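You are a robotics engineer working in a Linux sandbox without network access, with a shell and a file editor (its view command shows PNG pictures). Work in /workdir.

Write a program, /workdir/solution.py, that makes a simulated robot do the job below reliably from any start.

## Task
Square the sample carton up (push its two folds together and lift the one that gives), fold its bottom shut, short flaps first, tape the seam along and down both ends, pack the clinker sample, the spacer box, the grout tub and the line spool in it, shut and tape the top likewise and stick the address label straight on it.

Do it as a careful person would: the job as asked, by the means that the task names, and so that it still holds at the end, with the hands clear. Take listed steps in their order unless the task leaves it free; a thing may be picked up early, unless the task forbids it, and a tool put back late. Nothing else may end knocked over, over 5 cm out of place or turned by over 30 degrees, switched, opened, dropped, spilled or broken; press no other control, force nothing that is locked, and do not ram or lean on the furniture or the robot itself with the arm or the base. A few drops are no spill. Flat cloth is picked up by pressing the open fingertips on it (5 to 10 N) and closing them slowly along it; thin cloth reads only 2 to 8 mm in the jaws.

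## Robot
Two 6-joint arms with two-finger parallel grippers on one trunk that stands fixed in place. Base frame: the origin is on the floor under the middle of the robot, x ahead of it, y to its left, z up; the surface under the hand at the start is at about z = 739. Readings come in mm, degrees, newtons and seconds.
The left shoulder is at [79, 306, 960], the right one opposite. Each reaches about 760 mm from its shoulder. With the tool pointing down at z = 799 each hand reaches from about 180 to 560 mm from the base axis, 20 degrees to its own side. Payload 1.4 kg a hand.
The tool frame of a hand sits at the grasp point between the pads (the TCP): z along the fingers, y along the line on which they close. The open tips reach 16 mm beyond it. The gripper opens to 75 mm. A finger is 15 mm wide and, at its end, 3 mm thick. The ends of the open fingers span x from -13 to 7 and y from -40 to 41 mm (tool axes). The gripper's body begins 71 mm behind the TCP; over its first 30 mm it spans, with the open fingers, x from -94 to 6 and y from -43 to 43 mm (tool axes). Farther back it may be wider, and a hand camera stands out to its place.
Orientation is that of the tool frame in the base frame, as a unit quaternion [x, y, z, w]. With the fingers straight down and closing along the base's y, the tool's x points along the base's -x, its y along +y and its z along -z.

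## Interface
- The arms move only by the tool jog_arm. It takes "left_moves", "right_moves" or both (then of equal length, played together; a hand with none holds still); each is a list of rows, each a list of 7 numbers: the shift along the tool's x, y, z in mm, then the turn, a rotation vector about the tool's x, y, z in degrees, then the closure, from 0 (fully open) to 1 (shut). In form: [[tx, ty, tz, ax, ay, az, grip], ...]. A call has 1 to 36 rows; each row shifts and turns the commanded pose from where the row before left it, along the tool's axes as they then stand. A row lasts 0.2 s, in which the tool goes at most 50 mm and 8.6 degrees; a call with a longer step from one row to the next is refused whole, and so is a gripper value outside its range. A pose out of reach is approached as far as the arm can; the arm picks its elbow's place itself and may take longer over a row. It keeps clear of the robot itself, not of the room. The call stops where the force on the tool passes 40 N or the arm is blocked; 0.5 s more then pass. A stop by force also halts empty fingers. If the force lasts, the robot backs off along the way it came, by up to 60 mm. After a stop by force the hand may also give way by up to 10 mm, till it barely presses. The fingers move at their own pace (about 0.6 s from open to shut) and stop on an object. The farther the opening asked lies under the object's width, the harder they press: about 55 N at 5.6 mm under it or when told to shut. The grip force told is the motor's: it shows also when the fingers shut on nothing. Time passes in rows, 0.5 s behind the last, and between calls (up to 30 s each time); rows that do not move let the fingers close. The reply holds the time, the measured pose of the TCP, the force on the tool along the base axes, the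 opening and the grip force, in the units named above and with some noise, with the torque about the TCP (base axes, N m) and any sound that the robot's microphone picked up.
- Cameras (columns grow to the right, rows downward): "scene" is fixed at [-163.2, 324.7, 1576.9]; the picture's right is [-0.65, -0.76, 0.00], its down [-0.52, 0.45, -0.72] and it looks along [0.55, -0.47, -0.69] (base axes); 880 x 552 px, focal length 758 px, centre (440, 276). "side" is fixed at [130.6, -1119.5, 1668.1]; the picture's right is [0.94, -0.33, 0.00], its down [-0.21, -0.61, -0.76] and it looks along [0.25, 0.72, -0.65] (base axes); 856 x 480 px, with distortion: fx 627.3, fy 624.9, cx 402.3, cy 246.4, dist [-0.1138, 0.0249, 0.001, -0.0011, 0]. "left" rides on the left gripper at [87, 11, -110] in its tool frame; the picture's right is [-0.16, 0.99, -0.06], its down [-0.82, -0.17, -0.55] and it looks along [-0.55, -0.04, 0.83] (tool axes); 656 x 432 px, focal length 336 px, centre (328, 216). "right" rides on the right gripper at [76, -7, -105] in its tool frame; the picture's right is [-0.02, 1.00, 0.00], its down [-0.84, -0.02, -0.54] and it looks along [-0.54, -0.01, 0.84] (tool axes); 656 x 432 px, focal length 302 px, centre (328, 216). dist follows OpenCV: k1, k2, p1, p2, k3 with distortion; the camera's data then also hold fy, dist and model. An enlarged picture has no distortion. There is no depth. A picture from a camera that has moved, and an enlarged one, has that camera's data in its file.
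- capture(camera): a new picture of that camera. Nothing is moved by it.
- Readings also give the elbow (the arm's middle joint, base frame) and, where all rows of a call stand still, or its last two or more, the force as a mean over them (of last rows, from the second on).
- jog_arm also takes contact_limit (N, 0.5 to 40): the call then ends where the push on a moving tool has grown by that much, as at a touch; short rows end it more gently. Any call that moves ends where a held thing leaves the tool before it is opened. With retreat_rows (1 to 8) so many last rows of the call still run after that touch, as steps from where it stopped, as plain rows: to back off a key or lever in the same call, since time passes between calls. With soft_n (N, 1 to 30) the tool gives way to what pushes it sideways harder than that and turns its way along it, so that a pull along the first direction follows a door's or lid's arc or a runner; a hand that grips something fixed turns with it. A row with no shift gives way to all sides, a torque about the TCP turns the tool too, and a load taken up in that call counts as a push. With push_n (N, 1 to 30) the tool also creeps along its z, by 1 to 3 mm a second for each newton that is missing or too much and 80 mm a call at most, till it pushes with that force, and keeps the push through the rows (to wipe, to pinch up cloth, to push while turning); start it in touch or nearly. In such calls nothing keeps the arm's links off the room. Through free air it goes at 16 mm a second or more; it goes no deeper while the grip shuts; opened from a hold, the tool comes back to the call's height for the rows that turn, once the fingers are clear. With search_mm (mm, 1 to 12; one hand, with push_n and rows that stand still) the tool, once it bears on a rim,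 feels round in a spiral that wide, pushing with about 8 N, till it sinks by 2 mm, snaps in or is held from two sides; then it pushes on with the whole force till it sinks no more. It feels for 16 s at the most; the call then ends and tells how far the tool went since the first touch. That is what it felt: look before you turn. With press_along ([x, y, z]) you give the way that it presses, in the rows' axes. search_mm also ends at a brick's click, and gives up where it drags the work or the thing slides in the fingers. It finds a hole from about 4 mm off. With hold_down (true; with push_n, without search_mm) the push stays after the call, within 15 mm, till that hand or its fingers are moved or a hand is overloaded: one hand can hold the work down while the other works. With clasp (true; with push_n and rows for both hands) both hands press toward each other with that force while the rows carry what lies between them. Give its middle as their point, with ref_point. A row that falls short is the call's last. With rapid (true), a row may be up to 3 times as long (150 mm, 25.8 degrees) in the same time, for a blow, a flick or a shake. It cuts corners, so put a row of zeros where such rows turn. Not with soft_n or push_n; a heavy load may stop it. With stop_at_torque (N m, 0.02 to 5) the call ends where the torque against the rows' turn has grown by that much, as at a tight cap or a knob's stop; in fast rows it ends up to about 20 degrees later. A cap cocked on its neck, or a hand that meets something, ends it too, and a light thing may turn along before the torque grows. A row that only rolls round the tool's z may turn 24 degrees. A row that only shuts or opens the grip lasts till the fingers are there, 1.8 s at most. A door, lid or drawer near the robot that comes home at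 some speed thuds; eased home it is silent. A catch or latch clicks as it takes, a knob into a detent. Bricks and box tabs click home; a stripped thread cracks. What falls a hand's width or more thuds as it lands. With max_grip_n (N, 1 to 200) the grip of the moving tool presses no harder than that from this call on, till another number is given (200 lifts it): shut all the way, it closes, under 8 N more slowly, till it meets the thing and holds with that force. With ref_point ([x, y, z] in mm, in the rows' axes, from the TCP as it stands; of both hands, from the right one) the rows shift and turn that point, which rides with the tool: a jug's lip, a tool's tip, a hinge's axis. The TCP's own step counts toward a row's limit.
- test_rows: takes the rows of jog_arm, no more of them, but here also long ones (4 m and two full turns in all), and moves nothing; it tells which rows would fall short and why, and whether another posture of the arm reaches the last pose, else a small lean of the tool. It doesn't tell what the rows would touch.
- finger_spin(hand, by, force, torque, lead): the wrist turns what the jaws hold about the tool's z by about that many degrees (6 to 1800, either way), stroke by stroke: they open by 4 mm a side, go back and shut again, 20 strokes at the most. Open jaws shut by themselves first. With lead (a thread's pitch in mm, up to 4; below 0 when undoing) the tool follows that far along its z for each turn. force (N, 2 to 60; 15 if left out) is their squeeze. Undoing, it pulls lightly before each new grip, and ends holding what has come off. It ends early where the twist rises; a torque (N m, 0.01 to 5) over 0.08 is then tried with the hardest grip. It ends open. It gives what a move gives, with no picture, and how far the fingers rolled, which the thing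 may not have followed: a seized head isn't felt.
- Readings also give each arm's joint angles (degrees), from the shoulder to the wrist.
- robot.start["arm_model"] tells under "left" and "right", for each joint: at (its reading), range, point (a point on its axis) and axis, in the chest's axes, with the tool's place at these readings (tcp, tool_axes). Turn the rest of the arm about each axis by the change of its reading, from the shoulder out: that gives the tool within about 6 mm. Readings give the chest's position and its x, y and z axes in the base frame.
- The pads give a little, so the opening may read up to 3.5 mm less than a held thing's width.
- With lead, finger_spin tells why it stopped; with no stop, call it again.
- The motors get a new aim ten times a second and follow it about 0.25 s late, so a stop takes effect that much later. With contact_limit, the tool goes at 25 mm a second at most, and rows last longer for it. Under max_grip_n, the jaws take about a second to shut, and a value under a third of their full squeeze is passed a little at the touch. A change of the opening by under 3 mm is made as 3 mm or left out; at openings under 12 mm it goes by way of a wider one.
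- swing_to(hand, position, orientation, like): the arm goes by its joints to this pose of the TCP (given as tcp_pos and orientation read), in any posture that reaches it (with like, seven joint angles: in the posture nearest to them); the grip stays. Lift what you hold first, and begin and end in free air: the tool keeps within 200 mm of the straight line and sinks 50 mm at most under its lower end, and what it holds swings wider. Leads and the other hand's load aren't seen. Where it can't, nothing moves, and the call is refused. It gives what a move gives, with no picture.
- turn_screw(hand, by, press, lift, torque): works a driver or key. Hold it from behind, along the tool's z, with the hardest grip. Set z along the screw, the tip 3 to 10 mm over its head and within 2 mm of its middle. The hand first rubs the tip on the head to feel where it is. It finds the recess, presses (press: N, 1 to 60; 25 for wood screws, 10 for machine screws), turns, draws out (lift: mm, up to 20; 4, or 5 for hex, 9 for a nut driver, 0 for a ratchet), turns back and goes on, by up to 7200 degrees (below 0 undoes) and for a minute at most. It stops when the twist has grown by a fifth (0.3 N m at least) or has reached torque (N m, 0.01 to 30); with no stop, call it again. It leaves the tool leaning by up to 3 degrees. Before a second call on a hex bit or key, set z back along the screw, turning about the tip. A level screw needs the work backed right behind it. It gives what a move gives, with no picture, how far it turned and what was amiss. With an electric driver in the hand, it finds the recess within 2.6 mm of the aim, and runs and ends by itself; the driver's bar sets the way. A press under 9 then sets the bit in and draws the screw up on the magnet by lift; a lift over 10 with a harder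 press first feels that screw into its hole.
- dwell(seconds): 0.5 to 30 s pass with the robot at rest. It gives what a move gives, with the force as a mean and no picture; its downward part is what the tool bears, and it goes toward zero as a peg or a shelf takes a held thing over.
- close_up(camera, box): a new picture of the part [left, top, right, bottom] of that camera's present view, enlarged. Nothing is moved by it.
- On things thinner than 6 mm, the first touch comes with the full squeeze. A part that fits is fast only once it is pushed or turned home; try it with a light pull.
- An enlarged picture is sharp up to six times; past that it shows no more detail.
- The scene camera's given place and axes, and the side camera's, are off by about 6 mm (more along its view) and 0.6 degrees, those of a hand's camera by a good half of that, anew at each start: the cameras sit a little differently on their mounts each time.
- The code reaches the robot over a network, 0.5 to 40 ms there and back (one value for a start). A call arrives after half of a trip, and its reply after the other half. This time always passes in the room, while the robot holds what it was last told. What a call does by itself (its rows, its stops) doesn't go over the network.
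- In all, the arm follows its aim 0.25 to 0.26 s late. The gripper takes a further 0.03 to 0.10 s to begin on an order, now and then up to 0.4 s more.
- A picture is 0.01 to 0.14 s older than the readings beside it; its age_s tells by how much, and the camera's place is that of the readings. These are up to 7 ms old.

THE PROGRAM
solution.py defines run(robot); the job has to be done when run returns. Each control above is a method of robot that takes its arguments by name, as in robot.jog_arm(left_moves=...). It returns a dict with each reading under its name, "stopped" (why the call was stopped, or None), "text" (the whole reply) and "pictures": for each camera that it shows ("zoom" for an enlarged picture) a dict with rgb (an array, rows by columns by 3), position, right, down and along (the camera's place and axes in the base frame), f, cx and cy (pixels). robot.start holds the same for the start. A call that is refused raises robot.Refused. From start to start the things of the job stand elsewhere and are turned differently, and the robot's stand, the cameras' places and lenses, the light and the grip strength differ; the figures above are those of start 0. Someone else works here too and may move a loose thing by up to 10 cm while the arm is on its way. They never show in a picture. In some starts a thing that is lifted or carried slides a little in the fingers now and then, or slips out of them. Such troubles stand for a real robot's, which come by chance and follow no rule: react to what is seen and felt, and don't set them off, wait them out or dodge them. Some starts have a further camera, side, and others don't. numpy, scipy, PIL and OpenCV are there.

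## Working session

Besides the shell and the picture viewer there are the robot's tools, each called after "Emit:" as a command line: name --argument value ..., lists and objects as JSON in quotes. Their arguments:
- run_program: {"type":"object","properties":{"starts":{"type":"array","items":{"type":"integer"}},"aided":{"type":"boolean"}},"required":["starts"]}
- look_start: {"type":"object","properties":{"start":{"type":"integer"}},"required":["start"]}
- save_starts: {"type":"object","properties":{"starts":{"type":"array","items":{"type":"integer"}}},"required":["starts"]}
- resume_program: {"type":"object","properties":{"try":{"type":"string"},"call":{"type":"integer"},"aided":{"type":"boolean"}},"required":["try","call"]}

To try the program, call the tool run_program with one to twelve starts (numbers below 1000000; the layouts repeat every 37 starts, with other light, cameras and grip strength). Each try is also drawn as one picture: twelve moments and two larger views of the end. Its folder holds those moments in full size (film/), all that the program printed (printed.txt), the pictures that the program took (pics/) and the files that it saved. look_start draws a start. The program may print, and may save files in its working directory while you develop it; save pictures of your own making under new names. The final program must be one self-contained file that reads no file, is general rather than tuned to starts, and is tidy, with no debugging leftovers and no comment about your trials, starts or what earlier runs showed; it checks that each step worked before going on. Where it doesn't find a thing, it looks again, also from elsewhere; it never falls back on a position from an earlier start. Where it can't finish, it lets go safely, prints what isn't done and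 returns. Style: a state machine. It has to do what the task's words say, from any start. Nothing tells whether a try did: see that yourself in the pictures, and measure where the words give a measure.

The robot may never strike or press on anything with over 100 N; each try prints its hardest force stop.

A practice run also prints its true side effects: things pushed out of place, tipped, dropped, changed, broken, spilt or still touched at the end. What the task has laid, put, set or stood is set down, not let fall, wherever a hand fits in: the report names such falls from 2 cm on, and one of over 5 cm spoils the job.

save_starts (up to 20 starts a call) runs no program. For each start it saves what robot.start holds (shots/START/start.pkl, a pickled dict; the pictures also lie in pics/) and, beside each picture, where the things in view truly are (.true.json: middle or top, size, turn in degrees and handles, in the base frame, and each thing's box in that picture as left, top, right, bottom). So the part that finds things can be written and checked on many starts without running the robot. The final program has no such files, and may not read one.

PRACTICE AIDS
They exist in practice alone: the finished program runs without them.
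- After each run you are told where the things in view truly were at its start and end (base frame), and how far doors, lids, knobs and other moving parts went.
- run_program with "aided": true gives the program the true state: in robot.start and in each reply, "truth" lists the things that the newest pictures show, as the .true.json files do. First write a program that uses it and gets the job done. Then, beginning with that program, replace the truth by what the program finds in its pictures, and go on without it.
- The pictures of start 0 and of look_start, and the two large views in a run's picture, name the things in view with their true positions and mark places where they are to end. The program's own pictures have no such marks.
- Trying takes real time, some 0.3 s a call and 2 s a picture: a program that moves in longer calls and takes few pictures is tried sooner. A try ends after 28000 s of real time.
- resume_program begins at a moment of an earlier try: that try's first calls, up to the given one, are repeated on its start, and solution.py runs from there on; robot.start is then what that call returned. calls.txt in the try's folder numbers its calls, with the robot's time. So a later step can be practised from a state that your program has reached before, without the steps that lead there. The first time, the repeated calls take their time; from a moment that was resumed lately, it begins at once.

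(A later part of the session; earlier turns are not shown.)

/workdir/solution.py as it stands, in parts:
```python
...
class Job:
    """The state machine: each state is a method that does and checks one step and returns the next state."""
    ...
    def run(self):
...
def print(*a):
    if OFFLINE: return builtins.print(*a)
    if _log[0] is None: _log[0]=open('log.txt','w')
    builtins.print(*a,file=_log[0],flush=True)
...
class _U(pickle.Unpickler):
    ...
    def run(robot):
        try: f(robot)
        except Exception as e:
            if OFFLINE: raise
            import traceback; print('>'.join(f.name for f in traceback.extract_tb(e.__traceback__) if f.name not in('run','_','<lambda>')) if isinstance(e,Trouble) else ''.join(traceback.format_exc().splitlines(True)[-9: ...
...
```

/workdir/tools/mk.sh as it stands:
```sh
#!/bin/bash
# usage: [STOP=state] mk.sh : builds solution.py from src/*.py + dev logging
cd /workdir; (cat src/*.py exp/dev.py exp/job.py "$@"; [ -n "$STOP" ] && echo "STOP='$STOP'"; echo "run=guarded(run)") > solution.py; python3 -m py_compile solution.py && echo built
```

```bash
cd /workdir && cat src/a_base.py | head -40; cat src/d_rig.py
```

```text
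import collections
import contextlib
import functools
import itertools
import math

import cv2
import numpy as np
from scipy import ndimage, sparse, spatial
from scipy.spatial.transform import Rotation

X, Y, Z = np.eye(3)
SIDES = ("left", "right")
BENCH_HEIGHT = 739.0
CARTON, GUN, FEEDER = "sample carton", "tape gun", "label feeder"


class Trouble(Exception):
    """A step did not work out."""


class Hindrance(Trouble):
    """The robot would not get through some rows, so they were not begun."""


def best_of(options, score, enough):
    """The first option that scores well enough, else the best one, with its score."""
    best, top = None, -math.inf
    for option in options:
        value = score(option)
        if value > top:
            best, top = option, value
        if value >= enough:
            break
    return best, top


def choose(options, score, purpose, enough=15.0, least=-3.0):
    best, top = best_of(options, score, enough)
    if top < least:


# ---------------------------------------------------------------- motion

Aim = collections.namedtuple("Aim", "tool give")


def as_aim(target):
    return target if isinstance(target, Aim) else Aim(target, np.zeros(6))


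def whole(legs):
    return [aim for leg in legs.values() for aim in leg]


class Hand:
    """One arm. Its targets are true tool poses, or aims that also exert a force."""

    FRICTION = vec(0.15, 0.3, 0.22, 0.2, 0.27, 0.25)

    def __init__(self, rig, side, start):
        self.rig, self.side, self.way = rig, side, 1 if side == "left" else -1
        self.model, self.chain = (Chain(start["arm_model"][side], vec(*start["chest position"])) for _ in range(2))
        self.chain.base = pose(-BENCH_HEIGHT * Z)
        self.take(start)
        self.camera = inverse(self.read) @ camera_pose(start["pictures"][side])
        self.mount = np.eye(4)
        self.jaws = self.width
        self.load, self.weight, self.load_centre = np.zeros((0, 4)), 0.0, np.zeros(3)
        self.start_from_here()

    def take(self, reply):
        self.read = pose(reply[self.side + "_tcp_pos"], Rotation.from_quat(reply[self.side + "_orientation"]).as_matrix())
        self.joints = np.array(reply[self.side + "_joint angles"])[Chain.USED]
        self.force = np.array(reply.get(self.side + "_mean force", reply[self.side + "_wrist_force"]))
        self.width = reply[self.side + "_gripper_width"]

    def start_from_here(self):
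        self.command, self.aim, self.lead = self.read, Aim(self.tool, -self.sag(self.tool)), np.zeros(6)

    def carry(self, balls=(), weight=0.0, centre=(0, 0, 0)):
        """Tell what the hand holds: its balls, its weight and where that acts, in the tool frame."""
        tool, give = self.aim.tool, self.aim.give + self.sag(self.aim.tool)
        self.load, self.weight, self.load_centre = np.reshape(balls, (-1, 4)), weight, centre
        self.aim = Aim(tool, give - self.sag(tool))

    def sag(self, tool):
        return self.pushing(tool, apply(tool, self.load_centre), self.weight * Z).give if self.weight else np.zeros(6)

    @property
    def other(self):
        return self.rig.right if self is self.rig.left else self.rig.left

    @property
    def tool(self):
        """Where the tool truly is."""
        return self.chain.forward(self.joints + self.chain.droop(self.joints))

    def bearing(self, point):
        """The heading from the arm's foot to a point."""
        return heading(point - apply(self.chain.base, self.chain.foot))

    def shape(self, width=None):
        lens = self.camera[:3, 3] - 7 * self.camera[:3, 2]
        width = max(self.width, self.jaws) if width is None else width
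        return np.vstack([[(*lens, 17)], string_of_balls(lens, vec(5, 0, -115), 7, 8)[2:], hand_balls(round(width)), self.load])

    def body(self):
        return self.chain.balls(self.joints, self.shape())

    def pushing(self, tool, point, force):
        return Aim(tool, self.chain.give(self.chain.solve(tool)[0], point, force))

    def lag(self, spot, way):
        """How far a spot of the hand stays behind its aim along a way, and the force that would take it there."""
        point = apply(self.aim.tool, spot)
        distance = (point - apply(self.tool, spot)) @ way
        return distance, distance / (1000 * np.radians(self.pushing(self.aim.tool, point, way).give) ** 2 @ Chain.STIFFNESS)

    def readings_for(self, tool):
        joints, spare = self.chain.solve(tool)
        if spare < -8:
            raise Trouble(f"the {self.side} hand cannot reach {tool[:3, 3].round()}")
        return joints - self.chain.droop(joints)

    def command_for(self, joints, aim):
        low, high = self.model.range.T
        joints = joints + aim.give + self.sag(aim.tool)
        return self.model.forward(np.clip(joints, np.maximum(low + 1, vec(-180, -180, 22, -180, 0, -180)), high - 1))

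    def rows_to(self, aim, count):
        """Rows (command, aim, lead) to an aim; each joint is led on by as much as its friction holds it back."""
        start, out = self.aim, []
        before = self.readings_for(start.tool)
        for share in np.linspace(0, 1, count + 1)[1:]:
            self.aim = Aim(blend(start.tool, aim.tool, share), start.give + share * (aim.give - start.give))
            joints = self.readings_for(self.aim.tool)
            self.lead = np.clip(self.lead + joints - before,
                                np.minimum(self.lead, -self.FRICTION), np.maximum(self.lead, self.FRICTION))
            out.append((self.command_for(joints + self.lead, self.aim), self.aim, self.lead))
            before = joints
        return out

    def steps(self, commands):
        """The robot's rows that lead through these commands."""
        steps = [inverse(a) @ b for a, b in zip([self.command, *commands], commands)]
        return [np.round([*step[:3, 3], *turn_of(step), np.clip(1 - self.jaws / 75, 0, 1)], 7).tolist() for step in steps]

    def move(self, *targets, **how):
        return self.rig.move({self: targets}, **how)

    def settle(self):
        """In free air, take out the error that friction has left."""
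        for gain in (1.0, 0.8):
            error = gap(self.tool, self.aim.tool)[0]
            if error < 1.8:
                break
            self.lead = self.lead + gain * min(1, 10 / error) * (self.readings_for(self.aim.tool) - self.joints)
            self.move(self.aim, hold=1)

    def grip(self, width, force=200.0, hold=1):
        self.jaws = width
        return self.move(self.aim, hold=hold, max_grip_n=force)

    def clearance(self, joints, blocks=None, width=None):
        """Room around the arm in one posture or a stack of them."""
        balls = self.chain.balls(joints, self.shape(width))
        return np.minimum(block_clearance(balls, self.rig.obstacles() if blocks is None else blocks),
                          block_clearance(balls[..., :-3, :], trunk(self.chain.base)) - 15)

    def margin(self, targets, blocks=None, width=None):
        """How well the arm can take all these poses: its least room in mm, a degree to a joint's end counting as 3."""
        postures, least = [], math.inf
        for target in targets:
            joints, spare = self.chain.solve(as_aim(target).tool)
            if spare < 0:
                return spare - 100
            postures.append(joints)
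            least = min(least, 3 * spare)
        return min(least, self.clearance(np.array(postures), blocks, width).min())

    def choose(self, ways, purpose, width=0, beside=()):
        """The first way (name of a leg: its targets) of working on the carton that the arm can take well.

        Beside are targets that the other hand has to go through while this one presses.
        """
        blocks = self.rig.obstacles("backdrop", CARTON)

        def score(legs):
            margin = self.margin(whole(legs), blocks, width)
            if beside and margin > -3:
                margin = min(margin, ball_clearance(self.sweep(legs["press"], width), self.other.sweep(beside)) - 12)
            if beside and margin > -3 and self.rig.arms_meet(self, legs["press"][-1:], beside):
                margin = -math.inf
            return margin

        return choose(ways, score, purpose)

    def sweep(self, targets, width=None):
        """The balls that the arm fills at all of these targets."""
        return np.vstack(self.chain.balls([self.chain.solve(as_aim(target).tool)[0] for target in targets], self.shape(width)))

    def free_room(self, berth, joints):
        """Room around the arm, with so many times the berth given to the other one."""
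        return np.minimum(self.clearance(joints), ball_clearance(self.chain.balls(joints, self.shape()), self.other.body()) / berth)

    def travel(self, target, jaws=None, step=35.0):
        """Go to a pose round all known obstacles; a swing on the spot then rids the command of the rows' summed errors."""
        tool = as_aim(target).tool
        if jaws is not None:
            self.jaws = jaws
        self.lead = np.clip(self.lead, -self.FRICTION, self.FRICTION)
        for margin, berth in ((30, 1.8), (30, 3), (12, 3.5), (12, 7), (12, 1)):
            ends = (self.chain.solve(end)[0] for end in (self.aim.tool, tool))
            way = route(self.chain, *ends, functools.partial(self.free_room, berth), margin)
            if way is not None:
                with contextlib.suppress(Hindrance):
                    self.move(*self.chain.forward(way[:-1]), tool, step=step)
                    break
        else:
            raise Trouble(f"the {self.side} hand finds no free way to {tool[:3, 3].round()}")
        with contextlib.suppress(Trouble):
            self.rig.call("swing_to", hand=self.side, position=self.command[:3, 3].tolist(),
                          orientation=Rotation.from_matrix(self.command[:3, :3]).as_quat().tolist(),
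                          like=np.insert(self.joints, 2, 0).tolist())

    def reach(self, targets, jaws):
        """Travel to the first target and go on straight, coming to rest exactly on the last."""
        self.travel(targets[0], jaws)
        self.move(*targets[1:], step=12)
        self.settle()

    def leave(self, targets, step=12):
        """Draw back from the carton, and make sure that it does not come along."""
        self.move(*targets, step=step, hold=1)
        if gap(self.tool, self.aim.tool)[0] > 14:
            raise Trouble(f"the {self.side} hand is caught")

    def back_off(self):
        """Stop pressing, let go of a flap and draw back into free air."""
        self.move(self.tool, step=10)
        if self.jaws == 0 and self.width > 1.2 and not len(self.load):
            self.grip(24, hold=2)
        ways = [shifted(self.aim.tool, up * Z - back * self.aim.tool[:3, 2])
                for back, up in ((60, 20), (45, 45), (0, 70), (60, 0), (25, 10), (0, 25))]
        if self.clearance(self.joints) < 25:
            self.move(choose(ways, lambda way: self.margin([way]), "draw back", least=-60), step=10)


class Rig:
    """Both arms, the cameras and the things (name: blocks) that the arms have to keep off."""

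    def __init__(self, robot):
        self.robot = robot
        self.left, self.right = self.hands = [Hand(self, side, robot.start) for side in SIDES]
        self.fixed = {name: View(name, picture, shifted(camera_pose(picture), -BENCH_HEIGHT * Z), [])
                      for name, picture in robot.start["pictures"].items() if name not in SIDES}
        self.things = {}

    def obstacles(self, *but):
        return [block for name, blocks in self.things.items() if name not in but for block in blocks]

    def call(self, control, **arguments):
        try:
            reply = getattr(self.robot, control)(**arguments)
        except self.robot.Refused as refusal:
            raise Trouble(f"{control} was refused: {refusal}") from None
        for hand in self.hands:
            if hand.side + "_tcp_pos" in reply:
                hand.take(reply)
        return reply

    def move(self, paths, step=35.0, turn=7.0, hold=0, **options):
        """Lead one hand or both (hand: targets) straight from target to target, in step; tell what was heard."""
        before = {hand: (hand.aim, hand.lead) for hand in paths}
        rows = {hand: [] for hand in paths}
        try:
            for targets in zip(*paths.values()):
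                aims = dict(zip(paths, map(as_aim, targets)))
                gaps = [gap(*(hand.command_for(hand.readings_for(a.tool), a) for a in (hand.aim, aim)))
                        for hand, aim in aims.items()]
                count = max(1, *(math.ceil(max(way / step, angle / turn)) for way, angle in gaps))
                for hand, aim in aims.items():
                    rows[hand] += hand.rows_to(aim, count)
        finally:
            for hand in paths:
                hand.aim, hand.lead = before[hand]
        rows = {hand: part + part[-1:] * hold for hand, part in rows.items()}
        return "".join(self.jog({hand: part[first:first + 36] for hand, part in rows.items()}, options)
                       for first in range(0, len(rows[hand]), 36))

    def arms_meet(self, hand, first, then):
        """Whether the arms would meet if a hand went through some targets and the other one then through its own."""
        paths = {hand: first + first[-1:] * len(then), hand.other: [hand.other.aim] * len(first) + then}
        moves = {hand.side + "_moves": hand.steps([hand.command_for(hand.readings_for(aim.tool), aim) for aim in path])
                 for hand, path in paths.items()}
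        return "other arm" in self.call("test_rows", **moves)["text"]

    def jog(self, rows, options):
        moves = {hand.side + "_moves": hand.steps([row[0] for row in part]) for hand, part in rows.items()}
        verdict = self.call("test_rows", **moves)["text"]
        if "fall short" in verdict:
            raise Hindrance(verdict)
        reply = self.call("jog_arm", **moves, **options)
        stop = reply["stopped"] or next((key for key in reply if "out of reach" in key), None)
        for hand, part in rows.items():
            hand.command, hand.aim, hand.lead = part[-1]
            if stop:
                hand.start_from_here()
        if stop:
            raise Trouble(stop)
        return str(reply.get("heard", ""))

    def view_of(self, camera, picture):
        if camera in SIDES:
            hand = self.hands[SIDES.index(camera)]
            correction = hand.tool @ hand.mount @ inverse(hand.model.forward(hand.joints))
        else:
            correction = self.fixed[camera].frame @ inverse(self.fixed[camera].told)
        return View(camera, picture, correction @ camera_pose(picture), [hand.body() for hand in self.hands])

    def see(self, camera):
        return self.view_of(camera, self.call("capture", camera=camera)["pictures"][camera])

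    def close_ups(self, centre, radius):
        """Enlarged pictures of a ball of space from the fixed cameras."""
        views = []
        for camera, whole in self.fixed.items():
            middle, reach, size = whole.project(centre), radius / whole.scale(centre), whole.rgb.shape[1::-1]
            box = np.clip([middle - reach, middle + reach], 0, size).astype(int)
            if (box[1] - box[0]).min() > max(16, 0.6 * reach):
                reply = self.call("close_up", camera=camera, box=box.ravel().tolist())
                views.append(self.view_of(camera, reply["pictures"]["zoom"]))
        return views
```

```bash
cd /workdir && cat > tools/final.py <<'EOF'
# builds the clean program: final.py [target]  (default solution.py)
import glob,re,sys
text=''.join(open(f).read() for f in sorted(glob.glob('/workdir/src/*.py')))
dev=re.compile(r"^\s*(probe\(self|seen_(slip|label|push)\(|print\('  |self\.quality = )")
text=''.join(l for l in text.splitlines(True) if not dev.match(l))
text+='\n\ndef run(robot):\n    Job(robot).run()\n'
compile(text,'solution.py','exec')
open(sys.argv[1] if sys.argv[1:] else '/workdir/solution.py','w').write(text); print(len(text.splitlines()),'lines')
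EOF
python3 tools/final.py tmp/final.py; python3 -m pyflakes tmp/final.py 2>&1 | head; awk 'length>135' tmp/final.py | wc -l; sleep 500; cat tmp/dry.txt
```

```text
2474 lines
python3.13: No module named pyflakes
5
0 n513 40s W2 (54 26 -23) sq 0/35/-24 0/16/-24 R:gun/20 R:gun/10 R:tub R:spo [7] R:sam [3] R:box R:gun/10 R:gun/10
1 n574 36s W1 sq 0/35/12 0/16/-36 R:gun/0 R:gun/0 R:gun/0 R:tub L:spo R:spo L:sam [1] R:sam L:box [3] R:box R:gun/0 R:gun/0
2 n502 40s W0 (1 7 -26) sq 0/35/-24 0/16/-24 R:gun/10 R:tub [2] R:spo [4] R:sam L:box [1] R:box R:gun/10
3 n538 41s W0 (-28 -8 8) [2] L:box sq 0/35/-48 0/16/-12 R:gun/10 R:tub L:spo [7] R:spo L:sam [4] R:sam [3] R:box R:gun/10
4 n567 45s W0 (67 -16 -8) R:gun/0 sq 0/35/-36 0/16/0 R:gun/0 L:tub R:tub L:spo R:spo [4] R:sam L:box [5] R:box R:gun/0 R:gun/0
5 n532 48s W0 (3 -42 0) R:box (3 -22 10) sq 0/35/-24 0/16/0 R:gun/0 R:gun/0 R:tub [6] R:spo [4] R:sam [1] R:box R:gun/0 R:gun/0
6 n582 60s W0 (-9 -24 3) R:tub R:gun/0 sq 0/35/0 0/16/-24 R:gun/0 R:gun/0 R:tub L:spo [2] R:spo [4] R:sam L:box [3] R:box R:gun/0 R:gun/0
7 n530 51s W2 (-1 -12 5) sq 0/35/0 0/16/-24 R:gun/25 R:gun/5 R:tub L:spo [6] R:spo [1] R:sam [0] R:box R:gun/5 R:gun/10
8 n509 39s W0 sq 0/35/-48 0/16/-12 L:tub R:gun/0 [7] R:tub [2] R:spo L:sam [4] R:sam [1] R:box R:gun/0
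9 n519 43s W0 sq 25/62/-48 0/16/-12 L:box R:gun/0 R:gun/0 [7] R:tub [1] R:spo [4] R:sam [0] R:box R:gun/0 R:gun/0
10 n566 43s W0 (13 -23 18) sq 25/48/0 0/16/-12 R:gun/0 R:gun/0 L:tub R:tub L:spo R:spo L:sam [4] R:sam [1] R:box R:gun/0 R:gun/0
11 n570 42s W2 (-33 7 5) L:sam [5] R:box sq 25/48/-36 0/16/0 R:gun/0 R:gun/0 R:tub R:spo [4] R:sam R:box [2] R:box R:gun/0 R:gun/0
12 n529 39s W0 (40 -67 0) sq 0/35/-12 0/16/0 R:gun/0 R:gun/0 R:tub [1] R:spo [2] R:sam L:box [0] R:box R:gun/0 R:gun/0
13 n523 30s W0 sq 0/35/0 0/16/-36 R:gun/0 R:gun/0 R:tub [7] R:spo [4] R:sam L:box [3] R:box R:gun/0 R:gun/0
14 n535 34s W0 sq 0/35/0 0/16/-24 L:sam R:gun/0 R:gun/0 R:tub [1] R:spo [4] R:sam L:box [0] R:box R:gun/0 R:gun/0
15 n534 56s W0 (-9 -54 0) R:gun/15 sq 0/48/24 0/16/-36 R:gun/5 R:tub [7] R:spo L:sam [4] R:sam [2] R:box R:gun/5 R:gun/5
16 n550 65s W0 (-28 -17 0) L:box R:gun/0 sq 25/48/-36 0/16/-12 R:gun/0 R:tub L:spo R:spo [4] R:sam [3] R:box R:gun/0 R:gun/0
17 n576 55s W1 (4 -41 0) L:box (-16 -21 0) sq 25/48/-36 0/16/0 R:gun/0 [0] R:tub R:tub L:spo [7] R:spo L:sam [1] R:sam L:box [2] R:box R:gun/0
18 n548 54s W0 (-3 -81 0) R:gun/0 sq 0/35/-48 0/16/0 R:gun/0 R:gun/0 R:tub [6] R:spo [2] R:sam L:box [1] R:box R:gun/0 R:gun/0
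19 n511 48s W1 (-30 -54 21) R:gun/0 sq 0/35/-24 0/16/0 R:gun/0 R:tub [1] R:spo [0] R:sam [2] R:box R:gun/0 R:gun/0
```

```bash
cd /workdir && tools/mk.sh && sleep 420; tail -n +21 tmp/dry.txt | cut -c1-60; grep -c FAIL tmp/dry.txt
```

```text
built
20 n606 59s W1 (-29 20 -6) L:tub L:sam sq 0/62/0 0/16/-24 R:
21 n572 48s W1 (1 -18 8) R:gun/0 sq 0/35/0 0/16/-24 R:gun/0 
22 n530 48s W2 (6 -25 21) R:gun/0 sq 0/35/-36 0/16/-24 R:gun
23 n540 42s W1 sq 0/35/0 0/16/0 R:gun/15 R:gun/0 R:tub L:spo
24 n573 52s W1 (1 6 -14) L:sam sq 0/48/0 0/16/-24 R:gun/0 R:
25 n551 59s W1 (2 -5 9) L:spo sq 0/35/-12 0/16/-12 R:gun/0 R
26 n567 66s W1 (41 2 0) R:gun/0 sq 0/35/0 0/16/-12 R:gun/0 R
27 n568 46s W0 (24 -27 -5) R:gun/0 sq 0/35/-36 0/16/0 R:gun/
28 n551 41s W0 (-9 -31 0) sq 0/35/-48 0/16/0 R:gun/0 R:gun/0
29 n573 46s W0 (-21 3 -10) L:sam L:spo sq 0/35/-36 0/16/-24 
30 n569 66s W2 (-57 7 -32) L:sam sq 0/35/-48 0/16/-24 R:gun/
31 n588 50s W1 (-10 14 0) [7] L:sam L:spo sq 0/35/0 0/16/-36
32 n547 48s W0 (-25 -29 0) R:gun/0 sq 0/35/-36 0/16/0 R:gun/
33 n583 81s W2 (41 -34 -5) L:sam L:box R:gun/0 sq 0/48/24 0/
34 n550 68s W2 (-17 -11 0) L:sam L:tub R:gun/0 sq 25/48/-36 
35 n521 53s W1 (28 -12 14) sq 0/35/0 0/16/-12 R:gun/0 R:tub 
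36 n551 48s W0 sq 0/35/0 0/16/-36 L:box R:gun/0 sq 0/35/0 0/
0
```

Emit:
run_program --starts '[185,186,188,189,190,191,193,194,195,207,216,218]'

```text
start 185: the program ran to its end; ended at 1696 s after 1488 calls; force stops 0; side effects: none; picture: runs/095_start185/film.png
truly, at the start (base frame, mm): sample carton middle [371.0, -266.0, 741.0], turned -67.0 degrees; clinker sample middle [297.0, 3.0, 752.0], turned -118.0 degrees; sample carton inside top [330.0, -283.0, 823.0], turned -67.0 degrees; spacer box middle [438.0, -25.0, 756.0], turned 131.0 degrees; grout tub middle [436.0, 98.0, 757.0], turned 67.0 degrees; line spool middle [345.0, 128.0, 758.0], turned 23.0 degrees; address label middle [547.0, 17.0, 815.0], turned -89.0 degrees; sample carton left bottom flap middle [279.0, -272.0, 748.0], turned to 0.0 degrees (shut 90.0, open 0.0); sample carton left wall middle [359.0, -238.0, 748.0], turned to 2.0 degrees (shut 90.0, open 0.0); sample carton front bottom flap middle [287.0, -301.0, 741.0], turned to 0.0 degrees (shut 90.0, open 0.0); sample carton left top flap middle [440.0, -205.0, 748.0], turned to 0.0 degrees (shut 90.0, open 0.0); crayon pack middle [484.0, 227.0, 750.0], turned -27.0 degrees; sample carton front top flap middle [455.0, -231.0, 741.0], turned to 0.0 degrees (shut 90.0, open 0.0); sample carton back bottom flap middle [348.0, -449.0, 751.0], turned to 0.0 degrees (shut 90.0, open 0.0); sample carton back wall middle [432.0, -414.0, 751.0], turned to 178.0 degrees (shut 90.0, open 0.0); sample carton right bottom flap middle [363.0, -475.0, 744.0], turned to -0.0 degrees (shut 90.0, open 0.0)
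truly, at the end (base frame, mm): sample carton middle [546.0, -192.0, 792.0], turned -57.0 degrees; clinker sample middle [443.0, -224.0, 759.0], turned -59.0 degrees; sample carton inside top [477.0, -236.0, 747.0], turned -57.0 degrees; spacer box middle [508.0, -210.0, 763.0], turned -58.0 degrees; line spool middle [469.0, -149.0, 765.0], turned 114.0 degrees; address label middle [441.0, -254.0, 844.0], turned -148.0 degrees; sample carton back wall middle [405.0, -275.0, 792.0], turned to 87.8 degrees (shut 90.0, open 0.0); crayon pack middle [484.0, 227.0, 750.0], turned -27.0 degrees; sample carton back top flap middle [439.0, -253.0, 842.0], turned to 90.2 degrees (shut 90.0, open 0.0); red tape gun middle [503.0, -610.0, 768.0], turned 54.0 degrees; sample carton right top flap middle [515.0, -292.0, 839.0], turned to 89.9 degrees (shut 90.0, open 0.0); sample carton back bottom flap middle [439.0, -253.0, 741.0], turned to 90.0 degrees (shut 90.0, open 0.0); sample carton right wall middle [535.0, -328.0, 792.0], turned to 92.2 degrees (shut 90.0, open 0.0); sample carton left top flap middle [435.0, -174.0, 839.0], turned to 89.9 degrees (shut 90.0, open 0.0); sample carton right bottom flap middle [515.0, -292.0, 745.0], turned to 89.7 degrees (shut 90.0, open 0.0); sample carton front top flap middle [512.0, -214.0, 842.0], turned to 90.2 degrees (shut 90.0, open 0.0)
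truly, parts that move: sample carton left bottom flap turns from 90 (shut) to 0 (open) degrees: 0 at the start, -0.6 to 126.8 on the way, 89.7 at the end; sample carton left wall turns from 90 (shut) to 0 (open) degrees: 2 at the start, 2 to 135 on the way, 92.2 at the end; sample carton front bottom flap turns from 90 (shut) to 0 (open) degrees: 0 at the start, -21.5 to 90.3 on the way, 90 at the end; sample carton left top flap turns from 90 (shut) to 0 (open) degrees: 0 at the start, -3 to 123.7 on the way, 89.9 at the end; sample carton front top flap turns from 90 (shut) to 0 (open) degrees: 0 at the start, -20.5 to 90.3 on the way, 90.2 at the end; sample carton back bottom flap turns from 90 (shut) to 0 (open) degrees: 0 at the start, -20.3 to 90.3 on the way, 90 at the end; sample carton back wall turns from 90 (shut) to 0 (open) degrees: 178 at the start, 45 to 178 on the way, 87.8 at the end; sample carton right bottom flap turns from 90 (shut) to 0 (open) degrees: -0 at the start, -0 to 126.8 on the way, 89.7 at the end

start 186: the program ran to its end; ended at 1813 s after 1583 calls; force stops 0; side effects: none; picture: runs/095_start186/film.png
truly, at the start (base frame, mm): sample carton middle [503.0, -78.0, 737.0], turned -64.0 degrees; clinker sample middle [403.0, 163.0, 748.0], turned 91.0 degrees; sample carton inside top [463.0, -98.0, 819.0], turned -64.0 degrees; spacer box middle [503.0, 113.0, 753.0], turned -76.0 degrees; grout tub middle [470.0, 234.0, 756.0], turned 104.0 degrees; line spool middle [352.0, 319.0, 753.0], turned -140.0 degrees; address label middle [578.0, 221.0, 811.0], turned -94.0 degrees; sample carton left bottom flap middle [411.0, -90.0, 744.0], turned to 0.0 degrees (shut 90.0, open 0.0); sample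 carton front bottom flap middle [421.0, -118.0, 737.0], turned to 0.0 degrees (shut 90.0, open 0.0); sample carton left wall middle [489.0, -51.0, 744.0], turned to 2.0 degrees (shut 90.0, open 0.0); sample carton back bottom flap middle [492.0, -261.0, 747.0], turned to 0.0 degrees (shut 90.0, open 0.0); sample carton left top flap middle [567.0, -12.0, 744.0], turned to 0.0 degrees (shut 90.0, open 0.0); sample carton right bottom flap middle [509.0, -287.0, 740.0], turned to -0.0 degrees (shut 90.0, open 0.0); sample carton front top flap middle [584.0, -37.0, 737.0], turned to 0.0 degrees (shut 90.0, open 0.0); sample carton back wall middle [574.0, -221.0, 747.0], turned to 178.0 degrees (shut 90.0, open 0.0); sample carton right wall middle [587.0, -248.0, 740.0], turned to 2.0 degrees (shut 90.0, open 0.0)
truly, at the end (base frame, mm): sample carton middle [548.0, -154.0, 788.0], turned -56.0 degrees; clinker sample middle [452.0, -199.0, 755.0], turned -58.0 degrees; sample carton inside top [481.0, -200.0, 743.0], turned -56.0 degrees; spacer box middle [518.0, -185.0, 760.0], turned -55.0 degrees; grout tub middle [514.0, -269.0, 763.0], turned 17.0 degrees; line spool middle [471.0, -119.0, 761.0], turned -20.0 degrees; address label middle [447.0, -226.0, 840.0], turned -148.0 degrees; crayon pack middle [547.0, 402.0, 746.0], turned 23.0 degrees; sample carton back wall middle [416.0, -250.0, 788.0], turned to 91.7 degrees (shut 90.0, open 0.0); sample carton back top flap middle [449.0, -227.0, 838.0], turned to 90.2 degrees (shut 90.0, open 0.0); sample carton right top flap middle [521.0, -262.0, 835.0], turned to 89.9 degrees (shut 90.0, open 0.0); sample carton back bottom flap middle [449.0, -227.0, 737.0], turned to 90.0 degrees (shut 90.0, open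 0.0); sample carton right wall middle [545.0, -295.0, 788.0], turned to 88.3 degrees (shut 90.0, open 0.0); red tape gun middle [556.0, -410.0, 764.0], turned 0.0 degrees; label feeder middle [603.0, 219.0, 773.0], turned -94.0 degrees; sample carton left top flap middle [443.0, -143.0, 835.0], turned to 89.9 degrees (shut 90.0, open 0.0)
truly, parts that move: sample carton left bottom flap turns from 90 (shut) to 0 (open) degrees: 0 at the start, -0.4 to 127.1 on the way, 89.7 at the end; sample carton front bottom flap turns from 90 (shut) to 0 (open) degrees: 0 at the start, -21.5 to 90.3 on the way, 90 at the end; sample carton left wall turns from 90 (shut) to 0 (open) degrees: 2 at the start, 2 to 135 on the way, 88.3 at the end; sample carton back bottom flap turns from 90 (shut) to 0 (open) degrees: 0 at the start, -20.5 to 90.3 on the way, 90 at the end; sample carton left top flap turns from 90 (shut) to 0 (open) degrees: 0 at the start, -0.7 to 120.6 on the way, 89.9 at the end; sample carton right bottom flap turns from 90 (shut) to 0 (open) degrees: -0 at the start, -0.1 to 126.7 on the way, 89.7 at the end; sample carton front top flap turns from 90 (shut) to 0 (open) degrees: 0 at the start, -20.3 to 90.3 on the way, 90.2 at the end; sample carton back wall turns from 90 (shut) to 0 (open) degrees: 178 at the start, 45 to 178 on the way, 91.7 at the end

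start 188: the program ran to its end; ended at 1644 s after 1401 calls; force stops 0; side effects: none; picture: runs/095_start188/film.png
truly, at the start (base frame, mm): sample carton middle [474.0, -252.0, 750.0], turned -118.0 degrees; clinker sample middle [454.0, 81.0, 761.0], turned 70.0 degrees; sample carton inside top [434.0, -231.0, 832.0], turned -118.0 degrees; spacer box middle [511.0, -60.0, 766.0], turned -84.0 degrees; grout tub middle [432.0, 209.0, 767.0], turned -30.0 degrees; line spool middle [608.0, 90.0, 766.0], turned 172.0 degrees; address label middle [612.0, -35.0, 823.0], turned -92.0 degrees; sample carton front bottom flap middle [393.0, -209.0, 750.0], turned to 0.0 degrees (shut 90.0, open 0.0); sample carton left bottom flap middle [411.0, -184.0, 757.0], turned to 0.0 degrees (shut 90.0, open 0.0); sample carton back bottom flap middle [318.0, -350.0, 759.0], turned to 0.0 degrees (shut 90.0, open 0.0); sample carton right bottom flap middle [307.0, -378.0, 753.0], turned to -0.0 degrees (shut 90.0, open 0.0); sample carton left wall middle [488.0, -225.0, 757.0], turned to 2.0 degrees (shut 90.0, open 0.0); sample carton back wall middle [399.0, -393.0, 759.0], turned to 178.0 degrees (shut 90.0, open 0.0); sample carton right wall middle [384.0, -420.0, 753.0], turned to 2.0 degrees (shut 90.0, open 0.0); sample carton left top flap middle [565.0, -266.0, 757.0], turned to 0.0 degrees (shut 90.0, open 0.0); sample carton front top flap middle [554.0, -294.0, 750.0], turned to 0.0 degrees (shut 90.0, open 0.0)
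truly, at the end (base frame, mm): sample carton middle [537.0, -177.0, 801.0], turned -54.0 degrees; clinker sample middle [432.0, -220.0, 768.0], turned 118.0 degrees; sample carton inside top [470.0, -225.0, 756.0], turned -54.0 degrees; spacer box middle [499.0, -208.0, 773.0], turned 126.0 degrees; grout tub middle [498.0, -289.0, 774.0], turned -103.0 degrees; line spool middle [461.0, -141.0, 773.0], turned -20.0 degrees; address label middle [438.0, -249.0, 853.0], turned -145.0 degrees; red tape gun middle [414.0, -644.0, 777.0], turned 9.0 degrees; sample carton back wall middle [400.0, -268.0, 801.0], turned to 87.8 degrees (shut 90.0, open 0.0); sample carton back top flap middle [433.0, -244.0, 851.0], turned to 90.2 degrees (shut 90.0, open 0.0); sample carton right top flap middle [511.0, -279.0, 847.0], turned to 89.9 degrees (shut 90.0, open 0.0); sample carton back bottom flap middle [433.0, -244.0, 750.0], turned to 90.0 degrees (shut 90.0, open 0.0); sample carton right wall middle [534.0, -313.0, 801.0], turned to 92.2 degrees (shut 90.0, open 0.0); sample carton left top flap middle [426.0, -166.0, 847.0], turned to 89.9 degrees (shut 90.0, open 0.0); sample carton front top flap middle [504.0, -201.0, 851.0], turned to 90.2 degrees (shut 90.0, open 0.0); sample carton left wall middle [403.0, -132.0, 801.0], turned to 92.2 degrees (shut 90.0, open 0.0)
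truly, parts that move: sample carton front bottom flap turns from 90 (shut) to 0 (open) degrees: 0 at the start, -21.6 to 90.3 on the way, 90 at the end; sample carton left bottom flap turns from 90 (shut) to 0 (open) degrees: 0 at the start, 0 to 126.6 on the way, 89.7 at the end; sample carton back bottom flap turns from 90 (shut) to 0 (open) degrees: 0 at the start, -21 to 90.3 on the way, 90 at the end; sample carton right bottom flap turns from 90 (shut) to 0 (open) degrees: -0 at the start, -1.3 to 125.3 on the way, 89.7 at the end; sample carton left wall turns from 90 (shut) to 0 (open) degrees: 2 at the start, 2 to 135 on the way, 92.2 at the end; sample carton back wall turns from 90 (shut) to 0 (open) degrees: 178 at the start, 45 to 178 on the way, 87.8 at the end; sample carton right wall turns from 90 (shut) to 0 (open) degrees: 2 at the start, 2 to 135 on the way, 92.2 at the end; sample carton left top flap turns from 90 (shut) to 0 (open) degrees: 0 at the start, -2.6 to 122.8 on the way, 89.9 at the end

start 189: the program ran to its end; ended at 1717 s after 1440 calls; force stops 0; side effects: none; picture: runs/095_start189/film.png
truly, at the start (base frame, mm): sample carton middle [358.0, -124.0, 737.0], turned -82.0 degrees; clinker sample middle [323.0, 127.0, 747.0], turned -91.0 degrees; sample carton inside top [314.0, -130.0, 818.0], turned -82.0 degrees; spacer box middle [471.0, 233.0, 753.0], turned 93.0 degrees; grout tub middle [590.0, 248.0, 753.0], turned -60.0 degrees; line spool middle [436.0, 146.0, 752.0], turned -93.0 degrees; address label middle [537.0, 105.0, 810.0], turned -95.0 degrees; sample carton left bottom flap middle [268.0, -106.0, 743.0], turned to 0.0 degrees (shut 90.0, open 0.0); sample carton front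 bottom flap middle [268.0, -137.0, 737.0], turned to 0.0 degrees (shut 90.0, open 0.0); sample carton left wall middle [354.0, -94.0, 743.0], turned to 2.0 degrees (shut 90.0, open 0.0); sample carton left top flap middle [441.0, -82.0, 743.0], turned to 0.0 degrees (shut 90.0, open 0.0); sample carton front top flap middle [449.0, -111.0, 737.0], turned to 0.0 degrees (shut 90.0, open 0.0); sample carton back bottom flap middle [290.0, -295.0, 746.0], turned to 0.0 degrees (shut 90.0, open 0.0); sample carton back wall middle [381.0, -282.0, 746.0], turned to 178.0 degrees (shut 90.0, open 0.0); sample carton right bottom flap middle [298.0, -324.0, 739.0], turned to -0.0 degrees (shut 90.0, open 0.0); sample carton right wall middle [385.0, -313.0, 739.0], turned to 2.0 degrees (shut 90.0, open 0.0)
truly, at the end (base frame, mm): sample carton middle [538.0, -175.0, 787.0], turned -55.0 degrees; clinker sample middle [435.0, -214.0, 754.0], turned -56.0 degrees; sample carton inside top [471.0, -222.0, 743.0], turned -55.0 degrees; spacer box middle [505.0, -203.0, 760.0], turned -56.0 degrees; grout tub middle [502.0, -282.0, 760.0], turned -147.0 degrees; line spool middle [456.0, -135.0, 760.0], turned -120.0 degrees; address label middle [436.0, -244.0, 840.0], turned -146.0 degrees; crayon pack middle [492.0, 327.0, 746.0], turned 0.0 degrees; sample carton back wall middle [401.0, -265.0, 787.0], turned to 88.5 degrees (shut 90.0, open 0.0); sample carton back top flap middle [435.0, -242.0, 838.0], turned to 90.2 degrees (shut 90.0, open 0.0); red tape gun middle [517.0, -491.0, 764.0], turned 43.0 degrees; sample carton right top flap middle [511.0, -278.0, 834.0], turned to 89.9 degrees (shut 90.0, open 0.0); sample carton back bottom flap middle [435.0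, -242.0, 737.0], turned to 90.0 degrees (shut 90.0, open 0.0); sample carton right wall middle [533.0, -312.0, 787.0], turned to 91.5 degrees (shut 90.0, open 0.0); sample carton left top flap middle [428.0, -162.0, 834.0], turned to 89.9 degrees (shut 90.0, open 0.0); sample carton right bottom flap middle [511.0, -278.0, 740.0], turned to 89.7 degrees (shut 90.0, open 0.0)
truly, parts that move: sample carton left bottom flap turns from 90 (shut) to 0 (open) degrees: 0 at the start, -1.9 to 128 on the way, 89.7 at the end; sample carton front bottom flap turns from 90 (shut) to 0 (open) degrees: 0 at the start, -21.3 to 90.3 on the way, 90 at the end; sample carton left wall turns from 90 (shut) to 0 (open) degrees: 2 at the start, 2 to 135 on the way, 91.5 at the end; sample carton left top flap turns from 90 (shut) to 0 (open) degrees: 0 at the start, -1.6 to 121.7 on the way, 89.9 at the end; sample carton front top flap turns from 90 (shut) to 0 (open) degrees: 0 at the start, -20.5 to 90.3 on the way, 90.2 at the end; sample carton back bottom flap turns from 90 (shut) to 0 (open) degrees: 0 at the start, -20.3 to 90.3 on the way, 90 at the end; sample carton back wall turns from 90 (shut) to 0 (open) degrees: 178 at the start, 45 to 178 on the way, 88.5 at the end; sample carton right bottom flap turns from 90 (shut) to 0 (open) degrees: -0 at the start, -0.1 to 126.7 on the way, 89.7 at the end

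start 190: the program ran to its end; ended at 1827 s after 1544 calls; force stops 0; side effects: none; picture: runs/095_start190/film.png
truly, at the start (base frame, mm): sample carton middle [442.0, -138.0, 744.0], turned -100.0 degrees; clinker sample middle [339.0, 53.0, 754.0], turned -102.0 degrees; sample carton inside top [398.0, -131.0, 826.0], turned -100.0 degrees; spacer box middle [470.0, 28.0, 759.0], turned 0.0 degrees; grout tub middle [336.0, 240.0, 762.0], turned -161.0 degrees; line spool middle [459.0, 159.0, 760.0], turned 166.0 degrees; address label middle [568.0, 96.0, 817.0], turned -88.0 degrees; sample carton front bottom flap middle [352.0, -123.0, 744.0], turned to 0.0 degrees (shut 90.0, open 0.0); sample carton back bottom flap middle [325.0, -281.0, 753.0], turned to 0.0 degrees (shut 90.0, open 0.0); sample carton left bottom flap middle [361.0, -94.0, 751.0], turned to 0.0 degrees (shut 90.0, open 0.0); sample carton back wall middle [415.0, -296.0, 753.0], turned to 178.0 degrees (shut 90.0, open 0.0); sample carton right bottom flap middle [324.0, -311.0, 747.0], turned to -0.0 degrees (shut 90.0, open 0.0); sample carton left wall middle [447.0, -108.0, 751.0], turned to 2.0 degrees (shut 90.0, open 0.0); sample carton right wall middle [410.0, -326.0, 747.0], turned to 2.0 degrees (shut 90.0, open 0.0); sample carton front top flap middle [532.0, -153.0, 744.0], turned to 0.0 degrees (shut 90.0, open 0.0); sample carton back top flap middle [505.0, -311.0, 753.0], turned to 0.0 degrees (shut 90.0, open 0.0)
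truly, at the end (base frame, mm): sample carton middle [532.0, -184.0, 795.0], turned -57.0 degrees; clinker sample middle [426.0, -220.0, 761.0], turned 122.0 degrees; sample carton inside top [463.0, -229.0, 750.0], turned -57.0 degrees; spacer box middle [499.0, -214.0, 766.0], turned 123.0 degrees; grout tub middle [490.0, -296.0, 769.0], turned 126.0 degrees; line spool middle [454.0, -146.0, 767.0], turned 168.0 degrees; address label middle [429.0, -248.0, 847.0], turned -148.0 degrees; crayon pack middle [493.0, 303.0, 753.0], turned -6.0 degrees; sample carton back wall middle [393.0, -270.0, 794.0], turned to 88.9 degrees (shut 90.0, open 0.0); sample carton back top flap middle [427.0, -248.0, 845.0], turned to 90.2 degrees (shut 90.0, open 0.0); red tape gun middle [481.0, -579.0, 771.0], turned 5.0 degrees; sample carton right top flap middle [502.0, -287.0, 841.0], turned to 89.9 degrees (shut 90.0, open 0.0); sample carton back bottom flap middle [427.0, -248.0, 744.0], turned to 90.0 degrees (shut 90.0, open 0.0); sample carton right wall middle [523.0, -321.0, 794.0], turned to 91.1 degrees (shut 90.0, open 0.0); sample carton left top flap middle [423.0, -168.0, 841.0], turned to 89.9 degrees (shut 90.0, open 0.0); sample carton front top flap middle [498.0, -206.0, 845.0], turned to 90.2 degrees (shut 90.0, open 0.0)
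truly, parts that move: sample carton front bottom flap turns from 90 (shut) to 0 (open) degrees: 0 at the start, -21.2 to 90.3 on the way, 90 at the end; sample carton back bottom flap turns from 90 (shut) to 0 (open) degrees: 0 at the start, -20.6 to 90.3 on the way, 90 at the end; sample carton left bottom flap turns from 90 (shut) to 0 (open) degrees: 0 at the start, 0 to 127.9 on the way, 89.7 at the end; sample carton back wall turns from 90 (shut) to 0 (open) degrees: 178 at the start, 45 to 178 on the way, 88.9 at the end; sample carton right bottom flap turns from 90 (shut) to 0 (open) degrees: -0 at the start, -0.1 to 126 on the way, 89.7 at the end; sample carton left wall turns from 90 (shut) to 0 (open) degrees: 2 at the start, 2 to 135 on the way, 91.1 at the end; sample carton right wall turns from 90 (shut) to 0 (open) degrees: 2 at the start, 2 to 135 on the way, 91.1 at the end; sample carton front top flap turns from 90 (shut) to 0 (open) degrees: 0 at the start, -20.4 to 90.3 on the way, 90.2 at the end

start 191: the program ran to its end; ended at 919 s after 810 calls; force stops 0; side effects: none; picture: runs/095_start191/film.png
truly, at the start (base frame, mm): sample carton middle [454.0, -256.0, 735.0], turned -83.0 degrees; clinker sample middle [338.0, 4.0, 746.0], turned -62.0 degrees; sample carton inside top [410.0, -261.0, 817.0], turned -83.0 degrees; spacer box middle [475.0, 82.0, 751.0], turned 93.0 degrees; grout tub middle [513.0, -91.0, 753.0], turned -160.0 degrees; line spool middle [425.0, 188.0, 750.0], turned -156.0 degrees; address label middle [591.0, -38.0, 808.0], turned -94.0 degrees; sample carton left bottom flap middle [364.0, -236.0, 742.0], turned to 0.0 degrees (shut 90.0, open 0.0); sample carton front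 bottom flap middle [364.0, -267.0, 735.0], turned to 0.0 degrees (shut 90.0, open 0.0); sample carton back bottom flap middle [383.0, -425.0, 744.0], turned to 0.0 degrees (shut 90.0, open 0.0); sample carton left wall middle [451.0, -226.0, 742.0], turned to 2.0 degrees (shut 90.0, open 0.0); sample carton back wall middle [473.0, -415.0, 744.0], turned to 178.0 degrees (shut 90.0, open 0.0); sample carton left top flap middle [537.0, -215.0, 742.0], turned to 0.0 degrees (shut 90.0, open 0.0); sample carton front top flap middle [545.0, -245.0, 735.0], turned to 0.0 degrees (shut 90.0, open 0.0); sample carton back top flap middle [564.0, -404.0, 744.0], turned to 0.0 degrees (shut 90.0, open 0.0); crayon pack middle [557.0, 170.0, 744.0], turned -36.0 degrees
truly, at the end (base frame, mm): sample carton middle [403.0, -271.0, 865.0], turned -57.0 degrees; clinker sample middle [338.0, 4.0, 746.0], turned -62.0 degrees; sample carton inside top [471.0, -227.0, 909.0], turned -57.0 degrees; spacer box middle [475.0, 82.0, 751.0], turned 93.0 degrees; grout tub middle [399.0, 51.0, 753.0], turned 169.0 degrees; line spool middle [425.0, 188.0, 750.0], turned -156.0 degrees; address label middle [591.0, -38.0, 808.0], turned -94.0 degrees; sample carton front bottom flap middle [430.0, -253.0, 940.0], turned to 53.0 degrees (shut 90.0, open 0.0); sample carton front top flap middle [404.0, -270.0, 773.0], turned to 1.7 degrees (shut 90.0, open 0.0); sample carton right bottom flap middle [512.0, -287.0, 913.0], turned to 88.3 degrees (shut 90.0, open 0.0); sample carton right wall middle [533.0, -322.0, 865.0], turned to 88.6 degrees (shut 90.0, open 0.0); sample carton left bottom flap middle [433.0, -169.0, 913.0], turned to 88.3 degrees (shut 90.0, open 0.0); sample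 carton right top flap middle [533.0, -322.0, 777.0], turned to 0.0 degrees (shut 90.0, open 0.0); sample carton left wall middle [412.0, -134.0, 865.0], turned to 88.6 degrees (shut 90.0, open 0.0); sample carton back bottom flap middle [515.0, -203.0, 940.0], turned to 52.9 degrees (shut 90.0, open 0.0); crayon pack middle [557.0, 170.0, 744.0], turned -36.0 degrees
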